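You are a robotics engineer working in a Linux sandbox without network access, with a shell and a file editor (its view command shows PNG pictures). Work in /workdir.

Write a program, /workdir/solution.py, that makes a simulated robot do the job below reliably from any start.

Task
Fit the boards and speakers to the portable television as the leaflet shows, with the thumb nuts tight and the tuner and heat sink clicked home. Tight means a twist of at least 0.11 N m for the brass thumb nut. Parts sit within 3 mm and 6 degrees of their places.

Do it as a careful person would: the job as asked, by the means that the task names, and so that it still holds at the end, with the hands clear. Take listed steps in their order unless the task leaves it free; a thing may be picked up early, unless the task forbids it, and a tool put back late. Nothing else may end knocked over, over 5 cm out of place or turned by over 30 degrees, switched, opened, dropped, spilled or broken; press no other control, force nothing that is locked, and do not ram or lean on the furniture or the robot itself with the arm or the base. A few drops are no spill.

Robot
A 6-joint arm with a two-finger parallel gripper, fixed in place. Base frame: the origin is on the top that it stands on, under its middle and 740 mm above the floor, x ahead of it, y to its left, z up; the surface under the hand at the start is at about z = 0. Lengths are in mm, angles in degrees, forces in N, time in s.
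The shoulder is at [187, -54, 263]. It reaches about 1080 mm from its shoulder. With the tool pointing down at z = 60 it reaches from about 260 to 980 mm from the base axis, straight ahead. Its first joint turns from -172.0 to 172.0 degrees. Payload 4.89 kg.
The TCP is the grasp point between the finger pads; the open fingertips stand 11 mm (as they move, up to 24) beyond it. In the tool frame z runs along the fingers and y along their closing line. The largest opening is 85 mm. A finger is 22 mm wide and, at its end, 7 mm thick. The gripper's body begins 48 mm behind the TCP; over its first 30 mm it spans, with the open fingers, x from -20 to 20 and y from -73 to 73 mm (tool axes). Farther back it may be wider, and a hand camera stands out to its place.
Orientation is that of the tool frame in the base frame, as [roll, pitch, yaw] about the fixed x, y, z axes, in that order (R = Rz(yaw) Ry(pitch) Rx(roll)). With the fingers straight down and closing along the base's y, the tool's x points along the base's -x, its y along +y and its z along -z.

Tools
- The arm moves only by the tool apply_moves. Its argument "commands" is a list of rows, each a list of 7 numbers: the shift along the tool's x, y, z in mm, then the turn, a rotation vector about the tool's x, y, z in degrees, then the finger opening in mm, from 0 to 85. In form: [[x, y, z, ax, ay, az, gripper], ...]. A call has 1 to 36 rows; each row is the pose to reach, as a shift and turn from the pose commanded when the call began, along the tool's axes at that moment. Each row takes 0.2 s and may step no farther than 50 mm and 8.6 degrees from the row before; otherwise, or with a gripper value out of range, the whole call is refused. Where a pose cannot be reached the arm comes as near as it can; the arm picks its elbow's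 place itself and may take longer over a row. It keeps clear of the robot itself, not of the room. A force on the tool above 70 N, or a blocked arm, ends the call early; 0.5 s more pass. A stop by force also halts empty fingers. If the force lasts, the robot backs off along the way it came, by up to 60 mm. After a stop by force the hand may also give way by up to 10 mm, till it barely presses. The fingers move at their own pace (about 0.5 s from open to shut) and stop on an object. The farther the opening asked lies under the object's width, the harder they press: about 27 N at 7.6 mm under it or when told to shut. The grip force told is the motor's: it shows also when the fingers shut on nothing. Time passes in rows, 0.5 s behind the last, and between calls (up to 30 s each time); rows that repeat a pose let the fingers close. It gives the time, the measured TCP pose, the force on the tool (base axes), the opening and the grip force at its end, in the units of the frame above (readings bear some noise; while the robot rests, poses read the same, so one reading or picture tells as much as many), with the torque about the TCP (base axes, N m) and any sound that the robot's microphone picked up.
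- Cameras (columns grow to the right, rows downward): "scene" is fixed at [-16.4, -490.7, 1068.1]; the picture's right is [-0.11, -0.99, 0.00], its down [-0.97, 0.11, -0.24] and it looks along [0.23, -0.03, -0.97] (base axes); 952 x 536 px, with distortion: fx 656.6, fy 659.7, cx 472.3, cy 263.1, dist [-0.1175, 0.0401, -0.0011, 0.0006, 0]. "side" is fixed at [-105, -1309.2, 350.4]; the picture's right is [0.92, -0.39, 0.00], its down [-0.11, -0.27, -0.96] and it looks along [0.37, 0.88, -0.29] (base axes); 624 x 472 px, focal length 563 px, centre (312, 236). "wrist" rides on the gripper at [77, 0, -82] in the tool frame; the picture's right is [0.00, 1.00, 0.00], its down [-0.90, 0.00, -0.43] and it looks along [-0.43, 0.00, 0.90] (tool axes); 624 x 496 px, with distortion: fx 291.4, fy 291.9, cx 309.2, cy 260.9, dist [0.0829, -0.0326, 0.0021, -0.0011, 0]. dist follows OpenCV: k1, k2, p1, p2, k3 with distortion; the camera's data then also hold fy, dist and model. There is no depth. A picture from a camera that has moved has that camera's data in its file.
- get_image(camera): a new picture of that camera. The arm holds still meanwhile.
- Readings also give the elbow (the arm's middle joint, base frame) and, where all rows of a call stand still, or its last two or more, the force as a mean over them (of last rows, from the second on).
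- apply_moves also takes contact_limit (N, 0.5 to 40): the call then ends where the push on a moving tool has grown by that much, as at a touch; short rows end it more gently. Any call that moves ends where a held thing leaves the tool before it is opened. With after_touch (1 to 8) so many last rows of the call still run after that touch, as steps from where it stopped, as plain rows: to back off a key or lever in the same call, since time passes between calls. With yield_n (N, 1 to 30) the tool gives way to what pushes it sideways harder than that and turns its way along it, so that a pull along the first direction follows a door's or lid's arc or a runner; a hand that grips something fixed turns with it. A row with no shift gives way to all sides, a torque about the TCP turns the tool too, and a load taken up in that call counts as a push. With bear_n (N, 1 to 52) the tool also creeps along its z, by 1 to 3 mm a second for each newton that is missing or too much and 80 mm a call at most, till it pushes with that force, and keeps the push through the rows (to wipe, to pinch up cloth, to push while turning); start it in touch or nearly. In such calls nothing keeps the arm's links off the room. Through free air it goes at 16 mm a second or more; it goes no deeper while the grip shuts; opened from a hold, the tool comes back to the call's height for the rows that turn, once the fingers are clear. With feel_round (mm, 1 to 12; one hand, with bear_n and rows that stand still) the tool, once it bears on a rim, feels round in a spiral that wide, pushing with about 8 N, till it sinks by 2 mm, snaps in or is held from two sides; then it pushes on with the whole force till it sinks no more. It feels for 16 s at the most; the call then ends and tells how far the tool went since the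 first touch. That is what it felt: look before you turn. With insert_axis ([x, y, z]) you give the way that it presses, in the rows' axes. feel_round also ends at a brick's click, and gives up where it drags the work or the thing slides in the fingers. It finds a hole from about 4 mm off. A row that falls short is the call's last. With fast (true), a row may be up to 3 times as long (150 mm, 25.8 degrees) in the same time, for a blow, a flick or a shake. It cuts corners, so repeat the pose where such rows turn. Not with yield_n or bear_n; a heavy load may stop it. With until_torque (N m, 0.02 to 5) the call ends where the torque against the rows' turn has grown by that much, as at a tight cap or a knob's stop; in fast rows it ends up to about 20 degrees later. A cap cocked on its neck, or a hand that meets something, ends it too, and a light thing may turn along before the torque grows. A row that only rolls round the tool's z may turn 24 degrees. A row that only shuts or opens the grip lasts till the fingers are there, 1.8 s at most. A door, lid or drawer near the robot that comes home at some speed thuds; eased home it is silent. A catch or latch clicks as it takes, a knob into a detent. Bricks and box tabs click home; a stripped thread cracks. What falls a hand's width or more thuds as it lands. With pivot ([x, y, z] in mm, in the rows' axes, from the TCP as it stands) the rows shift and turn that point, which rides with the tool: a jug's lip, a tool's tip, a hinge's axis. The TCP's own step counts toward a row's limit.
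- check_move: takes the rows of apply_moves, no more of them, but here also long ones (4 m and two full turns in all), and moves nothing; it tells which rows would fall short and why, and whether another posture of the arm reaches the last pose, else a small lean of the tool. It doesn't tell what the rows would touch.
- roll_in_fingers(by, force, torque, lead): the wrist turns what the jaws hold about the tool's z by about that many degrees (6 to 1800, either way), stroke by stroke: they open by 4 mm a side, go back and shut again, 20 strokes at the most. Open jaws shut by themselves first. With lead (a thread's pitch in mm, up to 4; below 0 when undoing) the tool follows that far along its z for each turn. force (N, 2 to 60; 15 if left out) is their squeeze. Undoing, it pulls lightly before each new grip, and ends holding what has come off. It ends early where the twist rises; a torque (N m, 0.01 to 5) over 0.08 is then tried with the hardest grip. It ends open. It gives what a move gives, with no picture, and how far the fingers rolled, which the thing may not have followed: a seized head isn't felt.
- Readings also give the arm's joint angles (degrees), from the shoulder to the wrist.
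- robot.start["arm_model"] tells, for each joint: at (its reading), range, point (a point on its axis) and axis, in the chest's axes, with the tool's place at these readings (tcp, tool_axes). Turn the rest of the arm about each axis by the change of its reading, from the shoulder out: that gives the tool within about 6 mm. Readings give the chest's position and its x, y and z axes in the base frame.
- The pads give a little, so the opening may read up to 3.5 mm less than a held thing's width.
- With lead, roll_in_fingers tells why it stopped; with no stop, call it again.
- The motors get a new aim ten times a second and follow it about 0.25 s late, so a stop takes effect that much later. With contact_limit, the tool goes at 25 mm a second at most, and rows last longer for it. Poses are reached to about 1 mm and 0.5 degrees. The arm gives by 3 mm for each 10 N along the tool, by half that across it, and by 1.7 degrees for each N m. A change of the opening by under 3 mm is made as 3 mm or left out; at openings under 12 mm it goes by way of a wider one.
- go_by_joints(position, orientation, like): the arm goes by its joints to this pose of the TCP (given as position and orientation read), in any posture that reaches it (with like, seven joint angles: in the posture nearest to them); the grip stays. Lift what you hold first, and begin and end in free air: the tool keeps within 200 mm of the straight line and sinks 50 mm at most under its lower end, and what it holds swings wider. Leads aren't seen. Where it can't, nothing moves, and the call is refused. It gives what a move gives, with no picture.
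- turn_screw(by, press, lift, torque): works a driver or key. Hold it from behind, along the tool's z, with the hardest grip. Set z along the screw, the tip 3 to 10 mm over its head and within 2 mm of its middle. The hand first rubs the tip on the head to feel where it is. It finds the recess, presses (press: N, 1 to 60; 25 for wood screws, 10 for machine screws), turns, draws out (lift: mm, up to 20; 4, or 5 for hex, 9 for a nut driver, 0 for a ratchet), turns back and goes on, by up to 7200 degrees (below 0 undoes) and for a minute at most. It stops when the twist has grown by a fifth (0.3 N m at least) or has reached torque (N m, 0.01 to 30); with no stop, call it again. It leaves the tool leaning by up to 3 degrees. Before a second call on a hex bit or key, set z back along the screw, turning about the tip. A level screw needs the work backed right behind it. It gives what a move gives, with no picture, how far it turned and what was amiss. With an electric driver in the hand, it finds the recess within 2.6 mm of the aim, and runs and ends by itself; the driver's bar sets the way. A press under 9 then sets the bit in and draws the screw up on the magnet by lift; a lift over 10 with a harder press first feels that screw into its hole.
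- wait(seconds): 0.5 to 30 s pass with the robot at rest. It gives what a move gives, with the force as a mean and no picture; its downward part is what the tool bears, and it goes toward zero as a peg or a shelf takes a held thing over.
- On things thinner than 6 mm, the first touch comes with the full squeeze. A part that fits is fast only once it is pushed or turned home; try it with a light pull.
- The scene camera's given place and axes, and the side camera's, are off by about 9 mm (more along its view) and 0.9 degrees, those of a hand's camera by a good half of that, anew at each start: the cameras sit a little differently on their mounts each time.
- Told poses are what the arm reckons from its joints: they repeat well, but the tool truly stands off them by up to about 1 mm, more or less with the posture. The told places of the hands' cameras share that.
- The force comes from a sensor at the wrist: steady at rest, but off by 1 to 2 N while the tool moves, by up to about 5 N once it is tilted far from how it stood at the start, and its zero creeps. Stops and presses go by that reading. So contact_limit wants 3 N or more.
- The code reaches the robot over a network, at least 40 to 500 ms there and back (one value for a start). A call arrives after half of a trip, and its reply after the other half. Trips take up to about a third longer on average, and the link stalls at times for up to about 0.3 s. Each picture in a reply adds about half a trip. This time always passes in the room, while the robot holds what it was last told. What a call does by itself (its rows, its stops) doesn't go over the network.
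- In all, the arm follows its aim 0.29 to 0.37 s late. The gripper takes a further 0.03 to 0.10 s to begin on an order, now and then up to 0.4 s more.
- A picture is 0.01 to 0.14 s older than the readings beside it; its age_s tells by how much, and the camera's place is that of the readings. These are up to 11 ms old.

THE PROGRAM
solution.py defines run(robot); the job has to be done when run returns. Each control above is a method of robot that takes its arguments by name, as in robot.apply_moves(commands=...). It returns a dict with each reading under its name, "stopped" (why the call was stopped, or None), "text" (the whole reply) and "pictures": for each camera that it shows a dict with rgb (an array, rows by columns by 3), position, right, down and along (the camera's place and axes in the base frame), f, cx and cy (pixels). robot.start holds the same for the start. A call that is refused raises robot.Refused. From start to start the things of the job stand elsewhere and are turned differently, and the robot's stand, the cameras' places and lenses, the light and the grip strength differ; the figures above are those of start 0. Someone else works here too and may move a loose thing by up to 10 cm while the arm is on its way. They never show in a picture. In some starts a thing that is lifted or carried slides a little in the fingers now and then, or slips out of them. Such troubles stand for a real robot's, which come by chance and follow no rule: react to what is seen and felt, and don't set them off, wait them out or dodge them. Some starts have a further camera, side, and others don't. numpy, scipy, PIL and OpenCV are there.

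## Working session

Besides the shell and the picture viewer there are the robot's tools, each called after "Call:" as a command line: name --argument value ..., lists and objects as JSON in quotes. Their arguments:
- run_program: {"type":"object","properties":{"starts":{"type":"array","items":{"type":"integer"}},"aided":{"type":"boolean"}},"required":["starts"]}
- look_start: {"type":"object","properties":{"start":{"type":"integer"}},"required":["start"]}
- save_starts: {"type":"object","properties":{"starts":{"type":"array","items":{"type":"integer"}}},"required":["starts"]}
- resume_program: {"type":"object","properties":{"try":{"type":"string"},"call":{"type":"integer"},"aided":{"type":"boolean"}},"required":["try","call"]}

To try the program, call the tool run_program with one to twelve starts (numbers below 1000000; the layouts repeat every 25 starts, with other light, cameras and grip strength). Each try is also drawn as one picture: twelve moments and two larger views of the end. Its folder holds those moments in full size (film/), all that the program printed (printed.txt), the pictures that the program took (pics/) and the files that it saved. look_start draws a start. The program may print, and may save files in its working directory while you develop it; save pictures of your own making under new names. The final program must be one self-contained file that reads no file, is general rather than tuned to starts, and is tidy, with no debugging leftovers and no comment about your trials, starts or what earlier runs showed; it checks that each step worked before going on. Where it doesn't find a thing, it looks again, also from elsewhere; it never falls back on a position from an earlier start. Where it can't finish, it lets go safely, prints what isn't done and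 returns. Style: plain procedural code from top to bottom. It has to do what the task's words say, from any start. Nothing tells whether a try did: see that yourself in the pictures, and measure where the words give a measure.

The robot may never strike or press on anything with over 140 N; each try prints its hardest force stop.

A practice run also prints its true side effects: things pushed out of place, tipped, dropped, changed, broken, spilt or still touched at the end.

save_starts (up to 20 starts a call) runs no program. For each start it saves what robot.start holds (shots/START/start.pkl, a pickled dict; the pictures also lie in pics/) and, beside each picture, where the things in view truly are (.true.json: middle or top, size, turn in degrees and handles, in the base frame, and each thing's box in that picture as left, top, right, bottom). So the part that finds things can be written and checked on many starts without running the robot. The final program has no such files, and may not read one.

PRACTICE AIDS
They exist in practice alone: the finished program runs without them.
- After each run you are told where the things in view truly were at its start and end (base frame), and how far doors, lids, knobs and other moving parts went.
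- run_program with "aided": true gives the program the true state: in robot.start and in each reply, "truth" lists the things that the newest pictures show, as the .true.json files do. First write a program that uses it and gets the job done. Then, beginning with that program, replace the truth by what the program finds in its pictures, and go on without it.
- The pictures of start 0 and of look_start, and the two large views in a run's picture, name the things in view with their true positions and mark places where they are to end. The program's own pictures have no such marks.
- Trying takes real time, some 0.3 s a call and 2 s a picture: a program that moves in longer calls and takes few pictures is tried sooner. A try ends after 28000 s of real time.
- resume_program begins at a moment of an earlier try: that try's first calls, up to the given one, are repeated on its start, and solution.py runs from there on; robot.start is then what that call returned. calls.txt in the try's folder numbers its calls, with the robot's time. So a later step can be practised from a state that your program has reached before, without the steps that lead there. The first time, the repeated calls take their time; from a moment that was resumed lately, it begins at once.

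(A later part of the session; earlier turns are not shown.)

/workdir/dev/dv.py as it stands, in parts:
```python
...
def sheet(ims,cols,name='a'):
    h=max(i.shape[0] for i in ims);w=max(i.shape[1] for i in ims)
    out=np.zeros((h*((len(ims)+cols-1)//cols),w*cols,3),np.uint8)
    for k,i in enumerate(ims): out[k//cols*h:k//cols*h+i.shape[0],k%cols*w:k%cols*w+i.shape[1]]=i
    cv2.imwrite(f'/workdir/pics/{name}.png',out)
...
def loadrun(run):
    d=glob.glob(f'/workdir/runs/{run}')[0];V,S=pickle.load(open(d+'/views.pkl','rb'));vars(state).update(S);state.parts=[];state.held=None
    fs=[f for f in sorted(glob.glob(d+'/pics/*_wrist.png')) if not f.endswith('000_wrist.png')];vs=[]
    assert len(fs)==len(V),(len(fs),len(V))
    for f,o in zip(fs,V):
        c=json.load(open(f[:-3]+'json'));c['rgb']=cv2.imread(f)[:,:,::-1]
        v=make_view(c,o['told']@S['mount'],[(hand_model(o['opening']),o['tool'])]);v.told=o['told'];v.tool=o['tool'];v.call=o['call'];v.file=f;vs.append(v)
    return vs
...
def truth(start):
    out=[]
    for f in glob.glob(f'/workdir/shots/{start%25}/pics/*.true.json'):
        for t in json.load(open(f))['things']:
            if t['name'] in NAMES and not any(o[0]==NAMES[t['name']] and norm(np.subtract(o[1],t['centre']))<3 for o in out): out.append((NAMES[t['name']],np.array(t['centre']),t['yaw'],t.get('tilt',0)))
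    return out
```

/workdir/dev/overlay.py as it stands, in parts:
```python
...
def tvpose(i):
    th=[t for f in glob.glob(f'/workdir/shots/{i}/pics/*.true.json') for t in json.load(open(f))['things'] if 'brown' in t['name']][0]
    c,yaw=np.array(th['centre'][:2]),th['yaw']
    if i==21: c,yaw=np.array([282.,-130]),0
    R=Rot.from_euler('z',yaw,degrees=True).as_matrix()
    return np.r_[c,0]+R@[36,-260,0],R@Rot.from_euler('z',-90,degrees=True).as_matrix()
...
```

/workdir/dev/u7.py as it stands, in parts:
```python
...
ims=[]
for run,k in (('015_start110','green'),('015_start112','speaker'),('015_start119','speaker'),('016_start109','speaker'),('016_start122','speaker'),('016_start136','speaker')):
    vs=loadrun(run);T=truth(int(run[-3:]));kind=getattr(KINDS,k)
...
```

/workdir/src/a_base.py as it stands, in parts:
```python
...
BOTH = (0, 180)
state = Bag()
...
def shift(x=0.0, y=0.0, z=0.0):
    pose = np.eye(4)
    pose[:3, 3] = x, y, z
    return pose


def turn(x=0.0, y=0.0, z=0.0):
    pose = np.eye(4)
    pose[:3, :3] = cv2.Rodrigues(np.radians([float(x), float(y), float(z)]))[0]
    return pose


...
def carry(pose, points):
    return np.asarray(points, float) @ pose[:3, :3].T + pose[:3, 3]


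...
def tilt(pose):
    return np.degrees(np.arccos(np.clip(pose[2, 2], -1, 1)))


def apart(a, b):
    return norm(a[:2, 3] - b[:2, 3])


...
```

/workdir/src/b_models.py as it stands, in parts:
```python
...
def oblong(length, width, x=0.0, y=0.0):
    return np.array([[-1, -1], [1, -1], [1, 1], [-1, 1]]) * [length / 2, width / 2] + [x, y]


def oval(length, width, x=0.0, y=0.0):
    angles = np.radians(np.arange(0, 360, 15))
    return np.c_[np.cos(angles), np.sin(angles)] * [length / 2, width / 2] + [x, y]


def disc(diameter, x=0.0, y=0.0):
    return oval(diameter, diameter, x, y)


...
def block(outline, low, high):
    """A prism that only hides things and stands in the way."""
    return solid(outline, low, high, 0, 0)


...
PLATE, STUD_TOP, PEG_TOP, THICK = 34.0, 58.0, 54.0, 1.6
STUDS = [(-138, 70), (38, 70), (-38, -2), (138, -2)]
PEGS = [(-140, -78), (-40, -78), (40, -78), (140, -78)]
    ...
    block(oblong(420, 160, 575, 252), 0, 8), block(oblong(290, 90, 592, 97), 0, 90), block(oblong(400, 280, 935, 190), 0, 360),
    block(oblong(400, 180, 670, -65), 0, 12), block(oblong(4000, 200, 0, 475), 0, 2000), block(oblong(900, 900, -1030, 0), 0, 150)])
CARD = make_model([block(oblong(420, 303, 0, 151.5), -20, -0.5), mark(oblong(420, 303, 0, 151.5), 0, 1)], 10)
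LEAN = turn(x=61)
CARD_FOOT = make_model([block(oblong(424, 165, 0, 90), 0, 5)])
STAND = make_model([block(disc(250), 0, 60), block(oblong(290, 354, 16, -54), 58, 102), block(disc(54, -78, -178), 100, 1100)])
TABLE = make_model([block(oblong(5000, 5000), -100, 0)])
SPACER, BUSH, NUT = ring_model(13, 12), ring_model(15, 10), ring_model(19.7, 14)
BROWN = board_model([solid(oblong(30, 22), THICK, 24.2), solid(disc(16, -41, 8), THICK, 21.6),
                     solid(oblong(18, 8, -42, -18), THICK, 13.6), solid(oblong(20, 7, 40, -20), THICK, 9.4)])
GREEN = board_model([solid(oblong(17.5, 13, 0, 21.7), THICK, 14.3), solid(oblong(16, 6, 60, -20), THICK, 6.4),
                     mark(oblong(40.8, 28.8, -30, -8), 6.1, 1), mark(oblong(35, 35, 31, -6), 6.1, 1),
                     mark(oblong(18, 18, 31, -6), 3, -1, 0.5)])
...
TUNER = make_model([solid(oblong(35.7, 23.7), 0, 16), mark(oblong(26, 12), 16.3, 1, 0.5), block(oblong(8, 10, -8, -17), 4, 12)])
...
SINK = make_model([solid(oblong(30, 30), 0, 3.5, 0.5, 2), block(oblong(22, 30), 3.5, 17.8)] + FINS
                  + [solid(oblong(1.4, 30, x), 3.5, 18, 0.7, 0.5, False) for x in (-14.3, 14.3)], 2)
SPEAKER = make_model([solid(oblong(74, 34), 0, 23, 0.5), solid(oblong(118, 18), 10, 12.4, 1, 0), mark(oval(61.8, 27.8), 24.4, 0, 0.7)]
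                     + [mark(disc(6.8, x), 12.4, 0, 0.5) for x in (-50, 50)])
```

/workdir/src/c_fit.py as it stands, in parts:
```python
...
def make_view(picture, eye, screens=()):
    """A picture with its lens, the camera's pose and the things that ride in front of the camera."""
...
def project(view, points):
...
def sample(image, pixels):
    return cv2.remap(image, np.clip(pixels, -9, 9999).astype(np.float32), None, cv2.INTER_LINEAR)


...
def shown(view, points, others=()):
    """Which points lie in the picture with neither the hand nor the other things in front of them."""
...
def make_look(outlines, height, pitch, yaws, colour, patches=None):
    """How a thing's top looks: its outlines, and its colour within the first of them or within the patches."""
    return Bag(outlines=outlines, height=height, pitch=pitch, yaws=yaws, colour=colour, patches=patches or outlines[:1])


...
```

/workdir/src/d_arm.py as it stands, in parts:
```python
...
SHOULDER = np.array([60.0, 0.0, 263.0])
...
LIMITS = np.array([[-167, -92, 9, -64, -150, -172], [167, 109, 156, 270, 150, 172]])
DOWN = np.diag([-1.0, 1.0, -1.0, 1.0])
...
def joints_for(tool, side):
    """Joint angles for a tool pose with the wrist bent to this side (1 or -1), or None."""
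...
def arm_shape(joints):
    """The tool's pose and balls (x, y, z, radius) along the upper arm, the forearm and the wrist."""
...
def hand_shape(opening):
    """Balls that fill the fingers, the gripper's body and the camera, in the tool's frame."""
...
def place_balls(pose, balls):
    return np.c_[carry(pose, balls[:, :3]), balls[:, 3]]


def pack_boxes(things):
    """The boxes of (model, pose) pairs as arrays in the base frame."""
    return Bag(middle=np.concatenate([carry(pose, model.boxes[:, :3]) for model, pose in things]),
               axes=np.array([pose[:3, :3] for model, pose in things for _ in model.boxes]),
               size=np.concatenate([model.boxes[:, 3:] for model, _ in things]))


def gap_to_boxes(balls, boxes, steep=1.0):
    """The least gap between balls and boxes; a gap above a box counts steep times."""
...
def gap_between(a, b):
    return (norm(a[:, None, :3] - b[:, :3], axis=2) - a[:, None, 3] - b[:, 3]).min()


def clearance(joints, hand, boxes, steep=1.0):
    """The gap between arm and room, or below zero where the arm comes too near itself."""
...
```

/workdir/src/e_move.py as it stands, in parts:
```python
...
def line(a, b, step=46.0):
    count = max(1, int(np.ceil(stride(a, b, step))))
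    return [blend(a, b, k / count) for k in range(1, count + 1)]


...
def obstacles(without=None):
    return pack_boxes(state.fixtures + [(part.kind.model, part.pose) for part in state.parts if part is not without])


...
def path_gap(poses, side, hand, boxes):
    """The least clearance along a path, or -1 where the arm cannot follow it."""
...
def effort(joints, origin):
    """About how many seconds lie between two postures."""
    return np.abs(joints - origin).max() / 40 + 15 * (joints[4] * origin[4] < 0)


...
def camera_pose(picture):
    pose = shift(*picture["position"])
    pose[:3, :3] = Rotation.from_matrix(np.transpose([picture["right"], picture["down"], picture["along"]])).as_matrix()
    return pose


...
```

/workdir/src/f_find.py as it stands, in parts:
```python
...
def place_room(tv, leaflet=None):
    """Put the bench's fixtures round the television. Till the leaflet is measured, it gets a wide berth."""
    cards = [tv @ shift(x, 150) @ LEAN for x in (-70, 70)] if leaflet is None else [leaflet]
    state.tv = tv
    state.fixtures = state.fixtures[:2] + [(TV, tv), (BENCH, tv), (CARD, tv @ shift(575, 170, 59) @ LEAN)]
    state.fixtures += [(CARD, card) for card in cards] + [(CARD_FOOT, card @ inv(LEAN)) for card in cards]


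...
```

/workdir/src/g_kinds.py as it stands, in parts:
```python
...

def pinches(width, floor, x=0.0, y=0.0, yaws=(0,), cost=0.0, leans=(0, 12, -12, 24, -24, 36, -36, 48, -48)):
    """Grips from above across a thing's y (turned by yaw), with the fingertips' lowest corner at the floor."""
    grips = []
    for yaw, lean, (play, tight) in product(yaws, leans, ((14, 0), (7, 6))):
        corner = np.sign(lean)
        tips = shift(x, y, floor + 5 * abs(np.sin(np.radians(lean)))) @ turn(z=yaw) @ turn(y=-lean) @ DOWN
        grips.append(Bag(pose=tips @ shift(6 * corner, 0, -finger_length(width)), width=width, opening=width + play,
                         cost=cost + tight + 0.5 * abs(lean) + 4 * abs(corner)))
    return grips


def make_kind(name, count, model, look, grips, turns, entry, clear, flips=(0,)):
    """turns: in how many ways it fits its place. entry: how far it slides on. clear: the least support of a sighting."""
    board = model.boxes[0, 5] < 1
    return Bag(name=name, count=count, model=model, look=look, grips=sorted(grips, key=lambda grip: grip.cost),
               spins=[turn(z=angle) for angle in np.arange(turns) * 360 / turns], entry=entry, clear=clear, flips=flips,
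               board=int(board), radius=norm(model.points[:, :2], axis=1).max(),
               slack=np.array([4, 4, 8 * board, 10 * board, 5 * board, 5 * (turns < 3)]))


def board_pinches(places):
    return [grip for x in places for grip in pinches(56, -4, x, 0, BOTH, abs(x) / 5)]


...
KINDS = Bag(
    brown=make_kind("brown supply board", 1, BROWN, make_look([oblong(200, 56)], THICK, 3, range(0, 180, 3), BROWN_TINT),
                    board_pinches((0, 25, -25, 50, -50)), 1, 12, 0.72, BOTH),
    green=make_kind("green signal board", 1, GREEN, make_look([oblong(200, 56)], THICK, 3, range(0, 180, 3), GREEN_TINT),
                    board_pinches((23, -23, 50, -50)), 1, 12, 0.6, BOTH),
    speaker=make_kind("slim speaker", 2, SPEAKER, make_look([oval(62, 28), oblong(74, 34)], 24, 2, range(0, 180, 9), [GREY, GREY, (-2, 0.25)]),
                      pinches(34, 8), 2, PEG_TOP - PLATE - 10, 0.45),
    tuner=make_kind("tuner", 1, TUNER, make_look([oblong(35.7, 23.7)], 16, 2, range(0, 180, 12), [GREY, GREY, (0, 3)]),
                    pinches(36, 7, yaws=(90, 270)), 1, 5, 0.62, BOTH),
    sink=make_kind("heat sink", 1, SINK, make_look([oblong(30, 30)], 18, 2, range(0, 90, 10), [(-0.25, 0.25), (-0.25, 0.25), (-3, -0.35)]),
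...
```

```bash
cd /workdir && cat > src/i_plan.py <<'E'
# ---------------------------------------------------------------- choosing a grip

APPROACH, HOVER = 55.0, 14.0


def stances(poses, away, hand, boxes):
    """The ways to stand at one of the poses and at its stand-off, each with a cost for tight room."""
    found = []
    for (k, pose), side in product(enumerate(poses), (1, -1)):
        joints = joints_for(pose, side)
        gap = -1 if joints is None else path_gap(line(away(pose), pose, 20)[::-1] + [away(pose)], side, hand, boxes)
        if gap > 0.8:
            found.append(Bag(number=k, pose=pose, side=side, joints=joints, cost=40 * np.exp(-gap / 2.5)))
    return found


def pick_stances(kind, pose, grip, boxes):
    return stances([pose @ spin @ grip.pose for spin in kind.spins], lambda tool: tool @ shift(0, 0, -APPROACH),
                   np.r_[hand_shape(grip.opening), hand_shape(grip.width + 2)], boxes)


def place_stances(kind, goal, grip, boxes):
    return stances([goal @ spin @ grip.pose for spin in kind.spins], lambda tool: shift(0, 0, kind.entry + HOVER) @ tool,
                   hand_shape(grip.width + 6), boxes)


def choose_grip(part, goal, boxes):
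    """The cheapest grip that takes the part from where it lies and lets it be set at the goal, or None."""
    best = None
    for grip in part.kind.grips:
        if best and grip.cost + 8 > best.cost:
            break
        picks = pick_stances(part.kind, part.pose, grip, boxes)
        for pick, place in product(picks, place_stances(part.kind, goal, grip, boxes) if picks else []):
            cost = grip.cost + pick.cost + place.cost + effort(pick.joints, state.joints) + 2 * effort(place.joints, pick.joints)
            if not best or cost < best.cost:
                best = Bag(cost=cost, grip=grip, pick=pick, place=place, goal=goal)
    return best


def spare_places(part, boxes):
    """Free places on the table where the arm works well, the best first."""
    places = []
    for x, y in product(range(-480, 481, 40), range(-280, 121, 40)):
        place = state.tv @ shift(x, y)
        room = gap_to_boxes(np.array([[*place[:2, 3], 2, 0]]), boxes) - part.kind.radius
        if room > 15:
            places.append((abs(norm(place[:2, 3] - SHOULDER[:2]) - 520) - 4 * min(room, 60), len(places), place))
    return [place for *_, place in sorted(places)]


def make_plan(part, goal):
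    """A grip that brings the part to the goal, or else to a spare place from which a second grip will."""
    boxes = obstacles(part)
    plan = choose_grip(part, goal, boxes)
    grips = [] if plan else [grip for grip in part.kind.grips if pick_stances(part.kind, part.pose, grip, boxes)][:3]
    if grips:
        kind = Bag(**{**vars(part.kind), "grips": grips})
        things = state.fixtures[1:] + [(other.kind.model, other.pose) for other in state.parts if other is not part]
        for place, yaw in product(spare_places(part, pack_boxes(things))[:6], range(0, 360 // len(kind.spins), 30)):
            plan = choose_grip(Bag(kind=kind, pose=part.pose), place @ turn(z=yaw), boxes)
            if plan and choose_grip(Bag(kind=part.kind, pose=plan.goal), goal, boxes):
                return plan
        return None
    return plan


E
python3 - <<'E'
s=open('/workdir/src/g_kinds.py').read()
s=s.replace("board_pinches((0, 25, -25, 50, -50)), 1","board_pinches((0, 25, -25, 50, -50)) + pinches(30, 12, yaws=(90, 270), cost=25), 1")
s=s.replace("board_pinches((23, -23, 50, -50)), 1","board_pinches((23, -23, 50, -50)) + pinches(17.5, 4, 0, 21.7, (90, 270), 40), 1")
s=s.replace("pinches(34, 8), 2","[grip for x in (0, 20, -20) for grip in pinches(34, 8, x, cost=abs(x))], 2")
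open('/workdir/src/g_kinds.py','w').write(s)
E
cat > dev/u9.py <<'E'
from overlay import tvpose
exec(open('/workdir/dev/dv.py').read())
import time,sys
rows=pickle.load(open('/tmp/rows.pkl','rb'))
G=shift(50,-2,46)
JOBS=[('spacer',shift(*a,PLATE)) for a in STUDS]+[('brown',shift(-50,70,46)),('green',G)]+[('nut',shift(*a,47.6)) for a in STUDS]+[('sink',G@shift(31,-6,THICK)),('tuner',G@shift(-30,-8,THICK))]+[('bush',shift(*a,PLATE)) for a in PEGS]+[('speaker',shift(x,-78,PLATE)) for x in(-90,90)]
for L in map(int,sys.argv[1:]):
    o,R=tvpose(L);tv=np.eye(4);tv[:3,:3]=R;tv[:3,3]=o;state.fixtures=[(TABLE,np.eye(4)),(STAND,np.eye(4))];place_room(tv,tv@shift(0,160)@LEAN)
    state.parts=[];state.joints=joints_for(tv@shift(0,0,200)@DOWN@turn(z=1),1);t0=time.time();out=[]
    mine=[r for r in rows if r[1]%25==L]
    for k,c,yaw,tl in truth(L):
        if k in('tuner','sink'): continue
        p=shift(*c[:2],{'brown':c[2]-12.2,'green':c[2]-7}.get(k,0))@turn(z=yaw)
        m=[r for r in mine if r[0]==k]
        if k in('brown','green') and m: p=min(m,key=lambda r:r[-3])[-2]
        elif tl: out.append(f'({k} tilt {tl} unknown)')
        state.parts.append(Bag(kind=getattr(KINDS,k),pose=p))
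    for k in('tuner','sink'):
        m=[r for r in mine if r[0]==k]
        if m: state.parts.append(Bag(kind=getattr(KINDS,k),pose=m[0][-2]))
    for k,place in JOBS:
        kind=getattr(KINDS,k);c=[p for p in state.parts if p.kind is kind];goal=tv@place
        if c:
            part=min(c,key=lambda p:apart(p.pose,goal));t=time.time();plan=make_plan(part,goal)
            if plan is None: out.append(f'NO {k} {part.pose[:2,3].round()}')
            else:
                if plan.goal is not goal or plan.grip.cost>12 or plan.pick.cost+plan.place.cost>12: out.append(f"{k}{'*STAGE' if plan.goal is not goal else ''} g{plan.grip.cost:.0f} p{plan.pick.cost:.0f}/{plan.place.cost:.0f} {time.time()-t:.0f}s")
                state.joints=plan.place.joints
            state.parts=[p for p in state.parts if p is not part]
        state.fixtures.append((kind.model,goal))
    print(L,f'{time.time()-t0:.0f}s',out,flush=True)
E
cd dev; (python3 u9.py 0 2 4 6 8 10 12 14 16 18 20 22 24 > /tmp/o1 &  python3 u9.py 1 3 5 7 9 11 13 15 17 19 21 23 > /tmp/o2; wait); cat /tmp/o1 /tmp/o2
```

```text
0 7s ['brown g15 p1/0 0s']
2 8s ['green g40 p0/0 1s']
4 54s ['green g5 p18/4 0s', 'nut g0 p14/1 1s', 'NO speaker [390. 122.]']
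6 5s ['green g15 p0/0 0s']
8 7s ['brown g15 p1/0 0s']
10 6s ['green g50 p0/5 1s', 'nut g0 p22/1 1s', 'NO tuner [ 308. -660.]']
12 6s ['brown g35 p0/0 0s', 'green g68 p2/0 0s', 'NO tuner [ 385. -507.]', 'NO speaker [ 993. -448.]']
14 11s ['green g40 p2/0 0s', 'nut g16 p9/4 2s', 'nut g16 p5/4 2s', 'speaker g22 p4/3 1s']
16 8s ['speaker g36 p5/0 0s']
18 10s ['nut g0 p12/1 1s']
20 8s ['brown g15 p1/0 0s']
22 9s ['green g40 p0/0 1s']
24 10s ['(green tilt 6 unknown)', 'NO nut [ 458. -453.]']
1 9s ['NO spacer [ 763. -471.]', 'green g15 p0/0 0s']
3 9s ['green g50 p3/0 1s']
5 50s ['(green tilt 21 unknown)', 'brown g21 p3/0 0s', 'green g15 p0/0 0s', 'NO speaker [402. 144.]']
7 5s ['green g15 p0/0 0s']
9 5s ['green g50 p1/5 1s', 'NO tuner [ 564. -677.]']
11 8s ['NO spacer [227. -41.]', 'NO green [1020. -281.]', 'NO speaker [1013. -428.]']
13 5s ['(green tilt 18 unknown)', 'NO nut [ 290. -905.]']
15 8s ['(green tilt 9 unknown)', 'green g15 p1/4 1s', 'speaker g16 p6/0 0s']
17 10s ['spacer g0 p18/3 1s', 'brown g16 p0/0 0s']
19 10s []
21 6s ['brown g25 p0/0 0s', 'green g40 p1/0 1s']
23 7s ['brown g15 p1/0 0s']
```

```bash
cd /workdir && python3 - <<'E'
import cv2,numpy as np,pickle,sys
sys.path.insert(0,'dev')
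exec(open('/workdir/dev/dv.py').read())
ims=[]
for L,p in ((1,(763,-471,6)),(13,(290,-905,6)),(24,(458,-453,6)),(4,(190,-200,40))):
    c=pickle.load(open(f'shots/{L}/start.pkl','rb'))['pictures']['scene'];v=make_view(c,camera_pose(c));q=project(v,np.array(p,float))
    M=np.array([[1,0,60-q[0]],[0,1,60-q[1]]])*3.6;ims.append(cv2.warpAffine(np.ascontiguousarray(c['rgb'][:,:,::-1]),M,(432,432),flags=cv2.INTER_CUBIC))
for run,i in (('016_start136',-5),('016_start136',-4),('015_start112',-3),('016_start136',-1)):
    ims.append(cv2.resize(loadrun(run)[i].rgb[:,:,::-1].astype(np.uint8),(432,343)))
sheet(ims,4)
state.fixtures=[(TABLE,np.eye(4)),(STAND,np.eye(4))];state.parts=[];B=obstacles()
for g in KINDS.spacer.grips[::2]:
    r=[]
    for sp in KINDS.spacer.spins:
        for side in(1,-1):
            j=joints_for(shift(227,-41)@sp@g.pose,side)
            if j is not None: r.append((round(clearance(j,hand_shape(g.opening),B,3),1),side,j.round()))
    print(g.cost,max(r,key=lambda a:a[0],default=None))
E
```

```text
0.0 (np.float64(-25.9), -1, array([-65.,  22., 151.,  -7., -90., 115.]))
10.0 (np.float64(1.3), -1, array([-69.,  30., 143., -19., -89.,   6.]))
16.0 (np.float64(0.1), -1, array([-69.,  30., 143., -19., -89.,   6.]))
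16.0 (np.float64(-1.8), -1, array([-70.,  39., 136., -29., -88.,   4.]))
22.0 (np.float64(-1.8), -1, array([-70.,  39., 136., -29., -88.,   4.]))
22.0 (np.float64(-1.8), -1, array([-71.,  48., 129., -39., -88.,   3.]))
28.0 (np.float64(-2.0), -1, array([-71.,  48., 129., -39., -88.,   3.]))
28.0 (np.float64(-0.5), -1, array([   9.,   42.,  145.,   13., -138.,  -98.]))
34.0 (np.float64(-0.5), -1, array([   9.,   42.,  145.,   13., -138.,  -98.]))
```

View /workdir/pics/a.png

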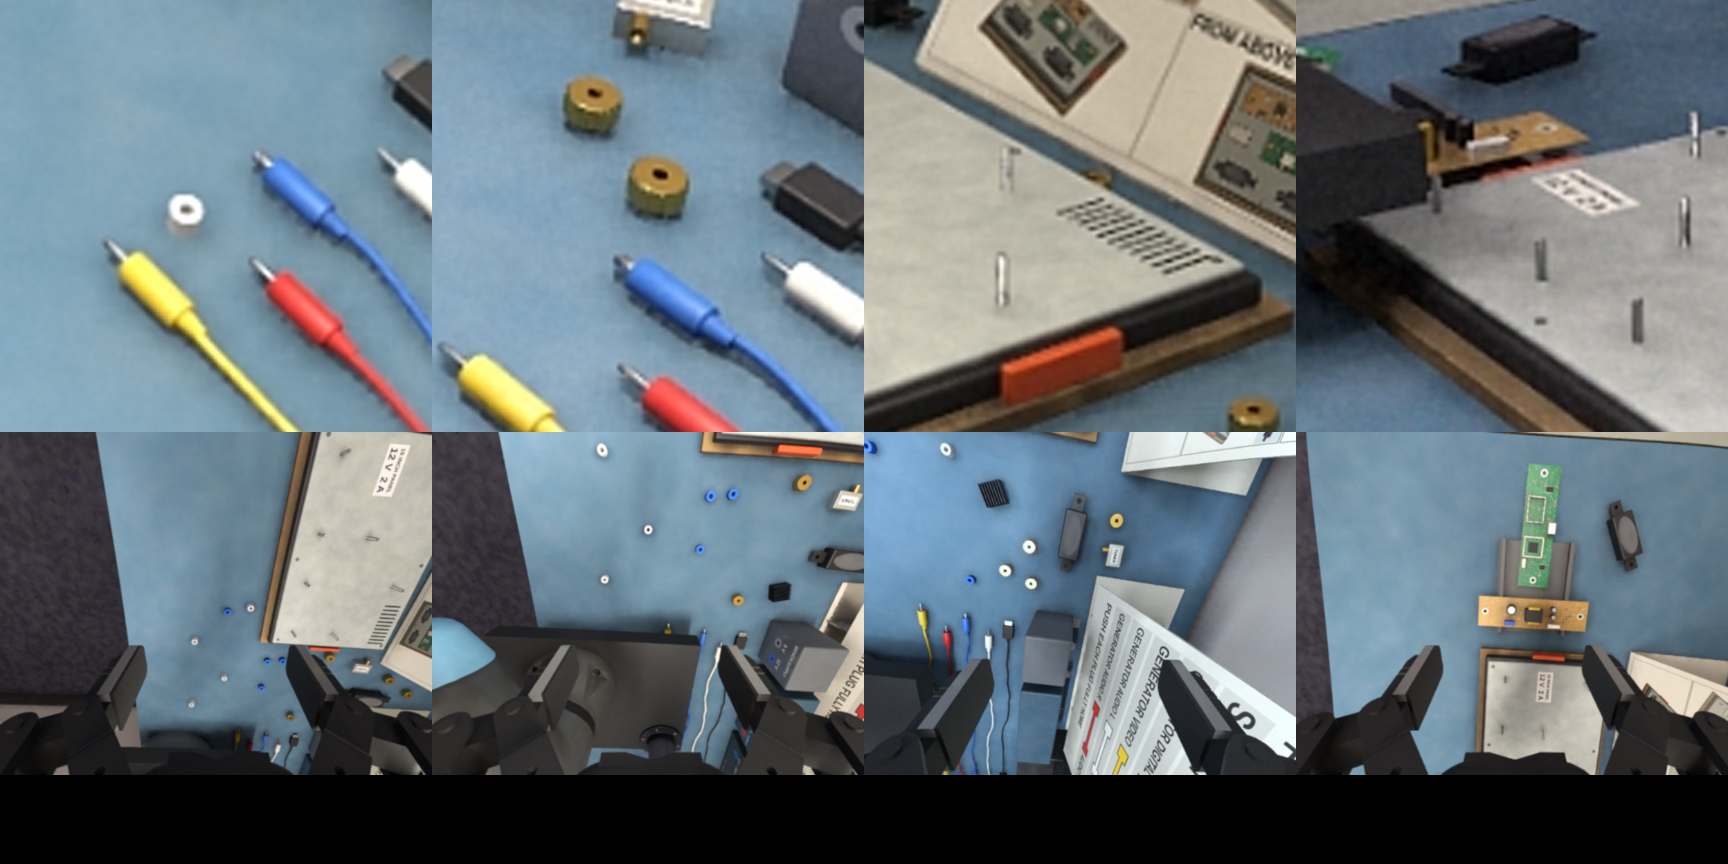

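```bash
cd /workdir && python3 - <<'E'
exec(open('/workdir/dev/dv.py').read())
ims=[]
for run in ('015_start112','015_start110','016_start122','016_start118'):
    vs=loadrun(run);c=carry(state.tv,[480,-30,0]);v=min(vs[-5:],key=lambda v:norm(v.eye[:2,3]-c[:2])+1000*(not shown(v,carry(state.tv,[[500,-140,8],[500,10,8]])).all()))
    X,Y=np.meshgrid(np.arange(400,580,.5),np.arange(90,-190,-.5));im=sample(v.rgb,project(v,carry(state.tv,np.dstack([X,Y,0*X+6]))))[:,:,::-1].astype(np.uint8).copy()
    for x in range(400,580,20): cv2.line(im,(2*(x-400),0),(2*(x-400),560),(0,0,0),1);cv2.putText(im,str(x),(2*(x-400),10),0,.35,(0,255,255))
    for y in range(80,-190,-20): cv2.line(im,(0,2*(90-y)),(360,2*(90-y)),(0,0,0),1);cv2.putText(im,str(y),(0,2*(90-y)),0,.35,(0,255,255))
    ims.append(im)
sheet(ims,4)
state.fixtures=[(TABLE,np.eye(4)),(STAND,np.eye(4))];state.parts=[];B=obstacles()
for g in KINDS.spacer.grips:
    if g.cost not in(22,28) or g.opening<25: continue
    r=[]
    for sp in KINDS.spacer.spins:
            j=joints_for(shift(227,-41)@sp@g.pose,1)
            if j is not None:
                t,u,f,w=arm_shape(j);h=place_balls(t,hand_shape(g.opening))
                r.append((round(clearance(j,hand_shape(g.opening),B,3),1),j.round(),np.round([gap_between(h,u),gap_between(h,f),gap_between(w,u),gap_to_boxes(h,B,3)])))
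    print(g.cost,max(r,key=lambda a:a[0],default=None))
E
```

```text
22.0 (np.float64(-1.8), array([-45.,  21., 149., 135.,  99., 167.]), array([131.,  98., 103.,  -2.]))
22.0 (np.float64(-1.8), array([-31.,  22., 149., 139., 108., -26.]), array([ 98.,  71., 101.,  -2.]))
28.0 (np.float64(-6.6), array([-44.,  28., 140., 122., 100., 171.]), array([135.,  96., 150.,  -7.]))
28.0 (np.float64(-0.6), array([ -6.,  31., 149., 145., 125., -39.]), array([111.,  27., 100.,  -4.]))
```

View /workdir/pics/a.png

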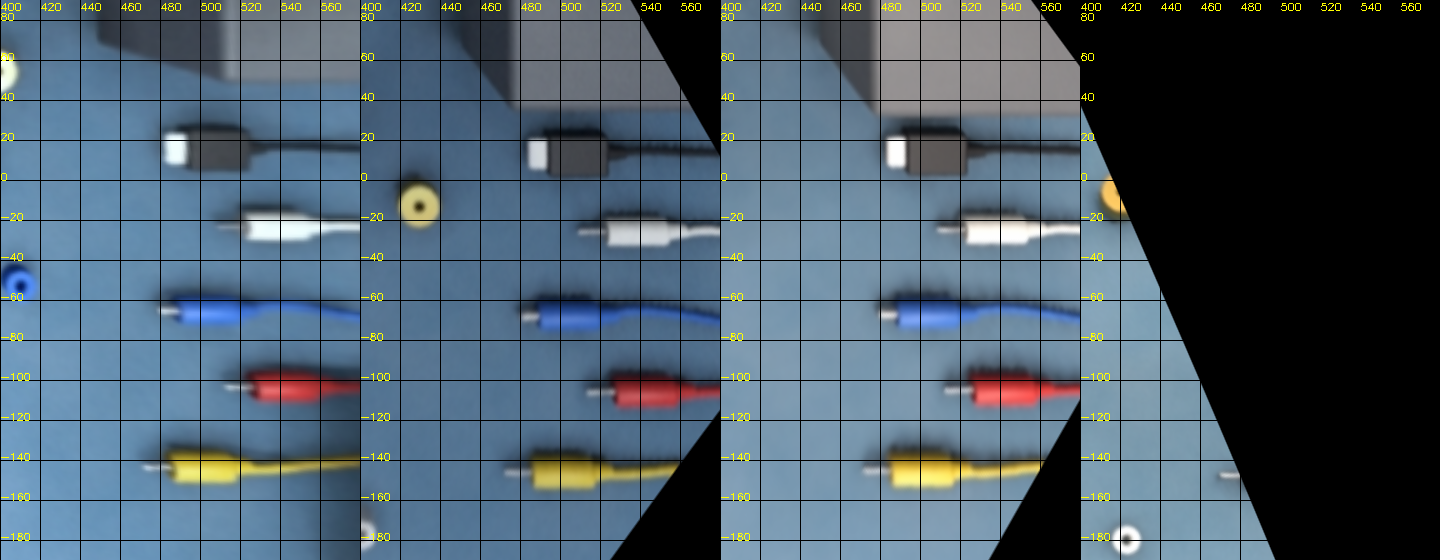

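```bash
cd /workdir && python3 - <<'E'
s=open('src/b_models.py').read()
s=s.replace('''    block(oblong(400, 180, 670, -65), 0, 12), block(oblong(4000, 200, 0, 475), 0, 2000), block(oblong(900, 900, -1030, 0), 0, 150)])''','''    block(oblong(4000, 200, 0, 475), 0, 2000), block(oblong(900, 900, -1030, 0), 0, 150)]
    + [block(oblong(400, width, tip + 200, y), 0, 13) for tip, y, width in
       ((480, 15, 24), (507, -25, 16), (477, -66, 16), (510, -105, 16), (470, -145, 16))])''')
open('src/b_models.py','w').write(s)
s=open('src/g_kinds.py').read()
s=s.replace("shift(6 * corner,","shift(-6 * corner,").replace("width=width, opening=width + play,","width=width, opening=min(width + play, 85),")
s=s.replace("leans=(0, 12, -12, 24, -24, 36, -36, 48, -48))","leans=(0, 12, -12, 24, -24, 36, -36, 48, -48, 58, -58))")
s=s.replace("((14, 0), (7, 6))","((14, 0), (7, 6))").replace("cost=cost + tight","release=width + play / 3 + 2, cost=cost + tight")
s=s.replace('''    board = model.boxes[0, 5] < 1
''','''    board, boxes = model.boxes[0, 5] < 1, pack_boxes([(model, np.eye(4))])
    grips = [grip for grip in grips if gap_to_boxes(place_balls(grip.pose, hand_shape(grip.width + 4)), boxes) > 0.7]
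''')
s=s.replace("for grip in pinches(34, 8, x, cost=abs(x))], 2","for grip in pinches(34, 8, x, cost=abs(x))] + pinches(74, 15, yaws=(90,), cost=25), 2")
s=s.replace("pinches(36, 7, yaws=(90, 270)), 1","pinches(36, 7, yaws=(90, 270)) + pinches(24, 7, 9, 0, BOTH, 15), 1")
open('src/g_kinds.py','w').write(s)
s=open('src/i_plan.py').read()
s=s.replace("hand_shape(grip.width + 6)","hand_shape(grip.release)")
open('src/i_plan.py','w').write(s)
s=open('dev/u9.py').read()
s=s.replace("tv@shift(0,160)@LEAN","tv@shift(*{2:(9,164),3:(-2,172),9:(-52,161),18:(-92,169),22:(-19,153),11:(14,155),21:(-3,161),4:(0,172),10:(0,173),14:(0,172),19:(-7,165),0:(22,148)}.get(L,(0,172)))@LEAN")
open('dev/u9.py','w').write(s)
E
cd dev; (python3 u9.py 0 2 4 6 8 10 12 14 16 18 20 22 24 > /tmp/o1 &  python3 u9.py 1 3 5 7 9 11 13 15 17 19 21 23 > /tmp/o2; wait); cat /tmp/o1 /tmp/o2 | grep -v '\[\]'; python3 -c "
exec(open('/workdir/dev/dv.py').read());print({n:len(k.grips) for n,k in vars(KINDS).items()})"
```

```text
0 8s ['brown g15 p0/0 0s']
2 8s ['brown g15 p0/0 0s', 'green g40 p0/0 1s']
4 16s ['green g15 p3/0 0s', 'bush g16 p2/2 3s', 'speaker g41 p0/11 2s']
6 7s ['brown g15 p0/0 0s']
8 7s ['brown g15 p0/0 0s']
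10 6s ['green g50 p0/0 1s', 'tuner g15 p0/16 0s']
12 6s ['brown g21 p0/0 0s', 'green g68 p3/0 0s', 'tuner g31 p0/8 0s', 'speaker g53 p18/13 0s']
14 16s ['green g40 p2/0 1s', 'nut g16 p1/1 1s', 'bush g16 p2/1 3s', 'bush g16 p2/1 3s', 'speaker g22 p0/0 0s']
16 14s ['bush g16 p2/1 3s', 'bush g16 p2/1 3s', 'speaker g28 p4/0 0s']
18 13s ['bush g16 p2/1 3s', 'bush g16 p2/1 3s', 'speaker g22 p0/0 0s']
20 9s ['brown g15 p0/0 1s', 'nut g22 p1/1 2s']
22 7s ['brown g15 p0/0 0s', 'green g50 p0/0 1s']
24 7s ['(green tilt 6 unknown)', 'green g20 p1/0 0s', 'nut g10 p19/1 2s']
1 6s ['brown g15 p0/0 0s', 'green g15 p0/1 0s']
3 9s ['brown g15 p0/0 0s', 'green g50 p5/0 1s']
5 12s ['(green tilt 21 unknown)', 'brown g21 p1/0 0s', 'green g15 p0/1 0s', 'bush g16 p2/2 3s', 'speaker g41 p0/11 2s']
7 8s ['brown g15 p0/0 0s', 'nut g28 p5/1 3s']
9 5s ['green g50 p0/0 1s']
11 8s ['spacer g22 p2/2 2s', 'NO green [1020. -281.]', 'NO speaker [1013. -428.]']
13 5s ['(green tilt 18 unknown)']
15 7s ['(green tilt 9 unknown)', 'brown g15 p0/0 0s', 'green g15 p0/4 1s', 'speaker g22 p6/0 0s']
17 10s ['brown g16 p0/0 0s']
21 12s ['brown g25 p0/0 0s', 'green g40 p1/0 0s', 'nut g22 p0/1 3s']
23 6s ['brown g15 p0/0 0s']
{'brown': 248, 'green': 204, 'speaker': 88, 'tuner': 84, 'sink': 44, 'nut': 22, 'bush': 22, 'spacer': 22}
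```

```bash
cd /workdir && python3 - <<'E'
s=open('src/g_kinds.py').read()
a=s.index('def board_pinches');
s=s[:a]+'''def edge_pinches(*places):
    return [grip for x in places for grip in pinches(56, -4, x, 0, BOTH, abs(x) / 5)]


ANY, GREY, DARK = (-3, 3), (-0.13, 0.16), (-0.25, 0.25)
BROWN_TINT, GREEN_TINT = [(0.07, 0.45), (-0.6, -0.15), ANY], [(-0.9, -0.18), (-0.5, 0), ANY]
ACROSS = (90, 270)
KINDS = Bag(
    brown=make_kind(
        "brown supply board", 1, BROWN, 1, 12, 0.72, BOTH, make_look([oblong(200, 56)], THICK, 3, range(0, 180, 3), BROWN_TINT),
        edge_pinches(0, 25, -25, 50, -50) + pinches(30, 12, 0, 0, ACROSS, 25) + pinches(22, 12, 0, 0, BOTH, 25)),
    green=make_kind(
        "green signal board", 1, GREEN, 1, 12, 0.6, BOTH, make_look([oblong(200, 56)], THICK, 3, range(0, 180, 3), GREEN_TINT),
        edge_pinches(23, -23, 50, -50) + pinches(17.5, 4, 0, 21.7, ACROSS, 40) + pinches(13, 7, 0, 21.7, BOTH, 50)),
    speaker=make_kind(
        "slim speaker", 2, SPEAKER, 2, 10, 0.45, (0,), make_look([oval(62, 28), oblong(74, 34)], 24, 2, range(0, 180, 9), [GREY, GREY, (-2, 0.25)]),
        pinches(34, 8) + pinches(34, 8, 20, cost=20) + pinches(34, 8, -20, cost=20) + pinches(74, 15, 0, 0, (90,), 25)
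        + pinches(18, 2, 52, cost=60) + pinches(18, 2, -52, cost=60)),
    tuner=make_kind(
        "tuner", 1, TUNER, 1, 5, 0.62, BOTH, make_look([oblong(35.7, 23.7)], 16, 2, range(0, 180, 12), [GREY, GREY, (0, 3)]),
        pinches(36, 7, 0, 0, ACROSS) + pinches(24, 7, 9, 0, BOTH, 15)),
    sink=make_kind(
        "heat sink", 1, SINK, 2, 5, 0.5, (0, 90), make_look([oblong(30, 30)], 18, 2, range(0, 90, 10), [DARK, DARK, (-3, -0.35)]),
        pinches(30, 8, 0, 0, (90,)) + pinches(30, 8, cost=5)),
    nut=make_kind(
        "brass thumb nut", 4, NUT, 24, 10.4, 0.78, (0,), make_look([disc(19.7)], 14, 1, [0], [(-0.12, 0.45), (-0.9, 0.1), (-0.6, 3)]),
        pinches(20, 6)),
    bush=make_kind(
        "blue bush", 4, BUSH, 24, 20, 0.68, (0,), make_look([disc(15)], 10, 1, [0], [(-0.8, -0.28), (0.33, 0.9), ANY]),
        pinches(15, 2)),
    spacer=make_kind(
        "white spacer", 4, SPACER, 24, 24, 0.72, (0,), make_look([disc(13)], 12, 1, [0], [GREY, GREY, (0, 3)]),
        pinches(13, 2)))


'''
s=s.replace("def make_kind(name, count, model, look, grips, turns, entry, clear, flips=(0,)):","def make_kind(name, count, model, turns, entry, clear, flips, look, grips):")
open('src/g_kinds.py','w').write(s)
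E
cd dev; python3 u9.py 11 12; cat /workdir/src/g_kinds.py | head -30
```

```text
11 8s ['spacer g22 p2/2 2s', 'green g66 p0/0 0s', 'NO speaker [1013. -428.]']
12 5s ['brown g21 p0/0 0s', 'green g68 p3/0 0s', 'tuner g31 p0/8 0s', 'speaker g53 p18/13 0s']
# ---------------------------------------------------------------- the kinds of parts

def pinches(width, floor, x=0.0, y=0.0, yaws=(0,), cost=0.0, leans=(0, 12, -12, 24, -24, 36, -36, 48, -48, 58, -58)):
    """Grips from above across a thing's y (turned by yaw), with the fingertips' lowest corner at the floor."""
    grips = []
    for yaw, lean, (play, tight) in product(yaws, leans, ((14, 0), (7, 6))):
        corner = np.sign(lean)
        tips = shift(x, y, floor + 5 * abs(np.sin(np.radians(lean)))) @ turn(z=yaw) @ turn(y=-lean) @ DOWN
        grips.append(Bag(pose=tips @ shift(-6 * corner, 0, -finger_length(width)), width=width, opening=min(width + play, 85),
                         release=width + play / 3 + 2, cost=cost + tight + 0.5 * abs(lean) + 4 * abs(corner)))
    return grips


def make_kind(name, count, model, turns, entry, clear, flips, look, grips):
    """turns: in how many ways it fits its place. entry: how far it slides on. clear: the least support of a sighting."""
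    board, boxes = model.boxes[0, 5] < 1, pack_boxes([(model, np.eye(4))])
    grips = [grip for grip in grips if gap_to_boxes(place_balls(grip.pose, hand_shape(grip.width + 4)), boxes) > 0.7]
    return Bag(name=name, count=count, model=model, look=look, grips=sorted(grips, key=lambda grip: grip.cost),
               spins=[turn(z=angle) for angle in np.arange(turns) * 360 / turns], entry=entry, clear=clear, flips=flips,
               board=int(board), radius=norm(model.points[:, :2], axis=1).max(),
               slack=np.array([4, 4, 8 * board, 10 * board, 5 * board, 5 * (turns < 3)]))


def edge_pinches(*places):
    return [grip for x in places for grip in pinches(56, -4, x, 0, BOTH, abs(x) / 5)]


ANY, GREY, DARK = (-3, 3), (-0.13, 0.16), (-0.25, 0.25)
BROWN_TINT, GREEN_TINT = [(0.07, 0.45), (-0.6, -0.15), ANY], [(-0.9, -0.18), (-0.5, 0), ANY]
ACROSS = (90, 270)
```

```bash
cd /workdir/dev && python3 - <<'E'
from overlay import tvpose
exec(open('/workdir/dev/dv.py').read())
o,R=tvpose(11);tv=np.eye(4);tv[:3,:3]=R;tv[:3,3]=o;state.fixtures=[(TABLE,np.eye(4)),(STAND,np.eye(4))];place_room(tv,tv@shift(14,155)@LEAN);state.parts=[];B=obstacles()
P=shift(1013,-428)@turn(z=25)
LIMITS[0,2]=0.5
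for g in KINDS.speaker.grips[::2]:
  for sp in KINDS.speaker.spins:
    T=P@sp@g.pose
    js=[joints_for(t,1) for t in (T,T@shift(0,0,-55),shift(0,0,80)@T,shift(0,0,25)@T)]
    if js[0] is not None: print(g.width,g.cost,g.pose[:3,3].round(),round(tilt(T@DOWN)),[None if j is None else j[2].round() for j in js],js[0].round(),round(clearance(js[0],hand_shape(g.opening),B,3),1))
E
```

```text
18 93.0 [70.  0. 24.] 58 [np.float64(19.0), np.float64(36.0), np.float64(27.0), np.float64(22.0)] [-46.  92.  19. 138.  37. 123.] -52.0
18 94.0 [66.  0. 27.] 48 [np.float64(17.0), np.float64(33.0), np.float64(23.0), np.float64(20.0)] [-45.  90.  17. 128.  46. 119.] -52.0
18 99.0 [70.  0. 24.] 58 [np.float64(19.0), np.float64(36.0), np.float64(27.0), np.float64(22.0)] [-46.  92.  19. 138.  37. 123.] -52.0
```

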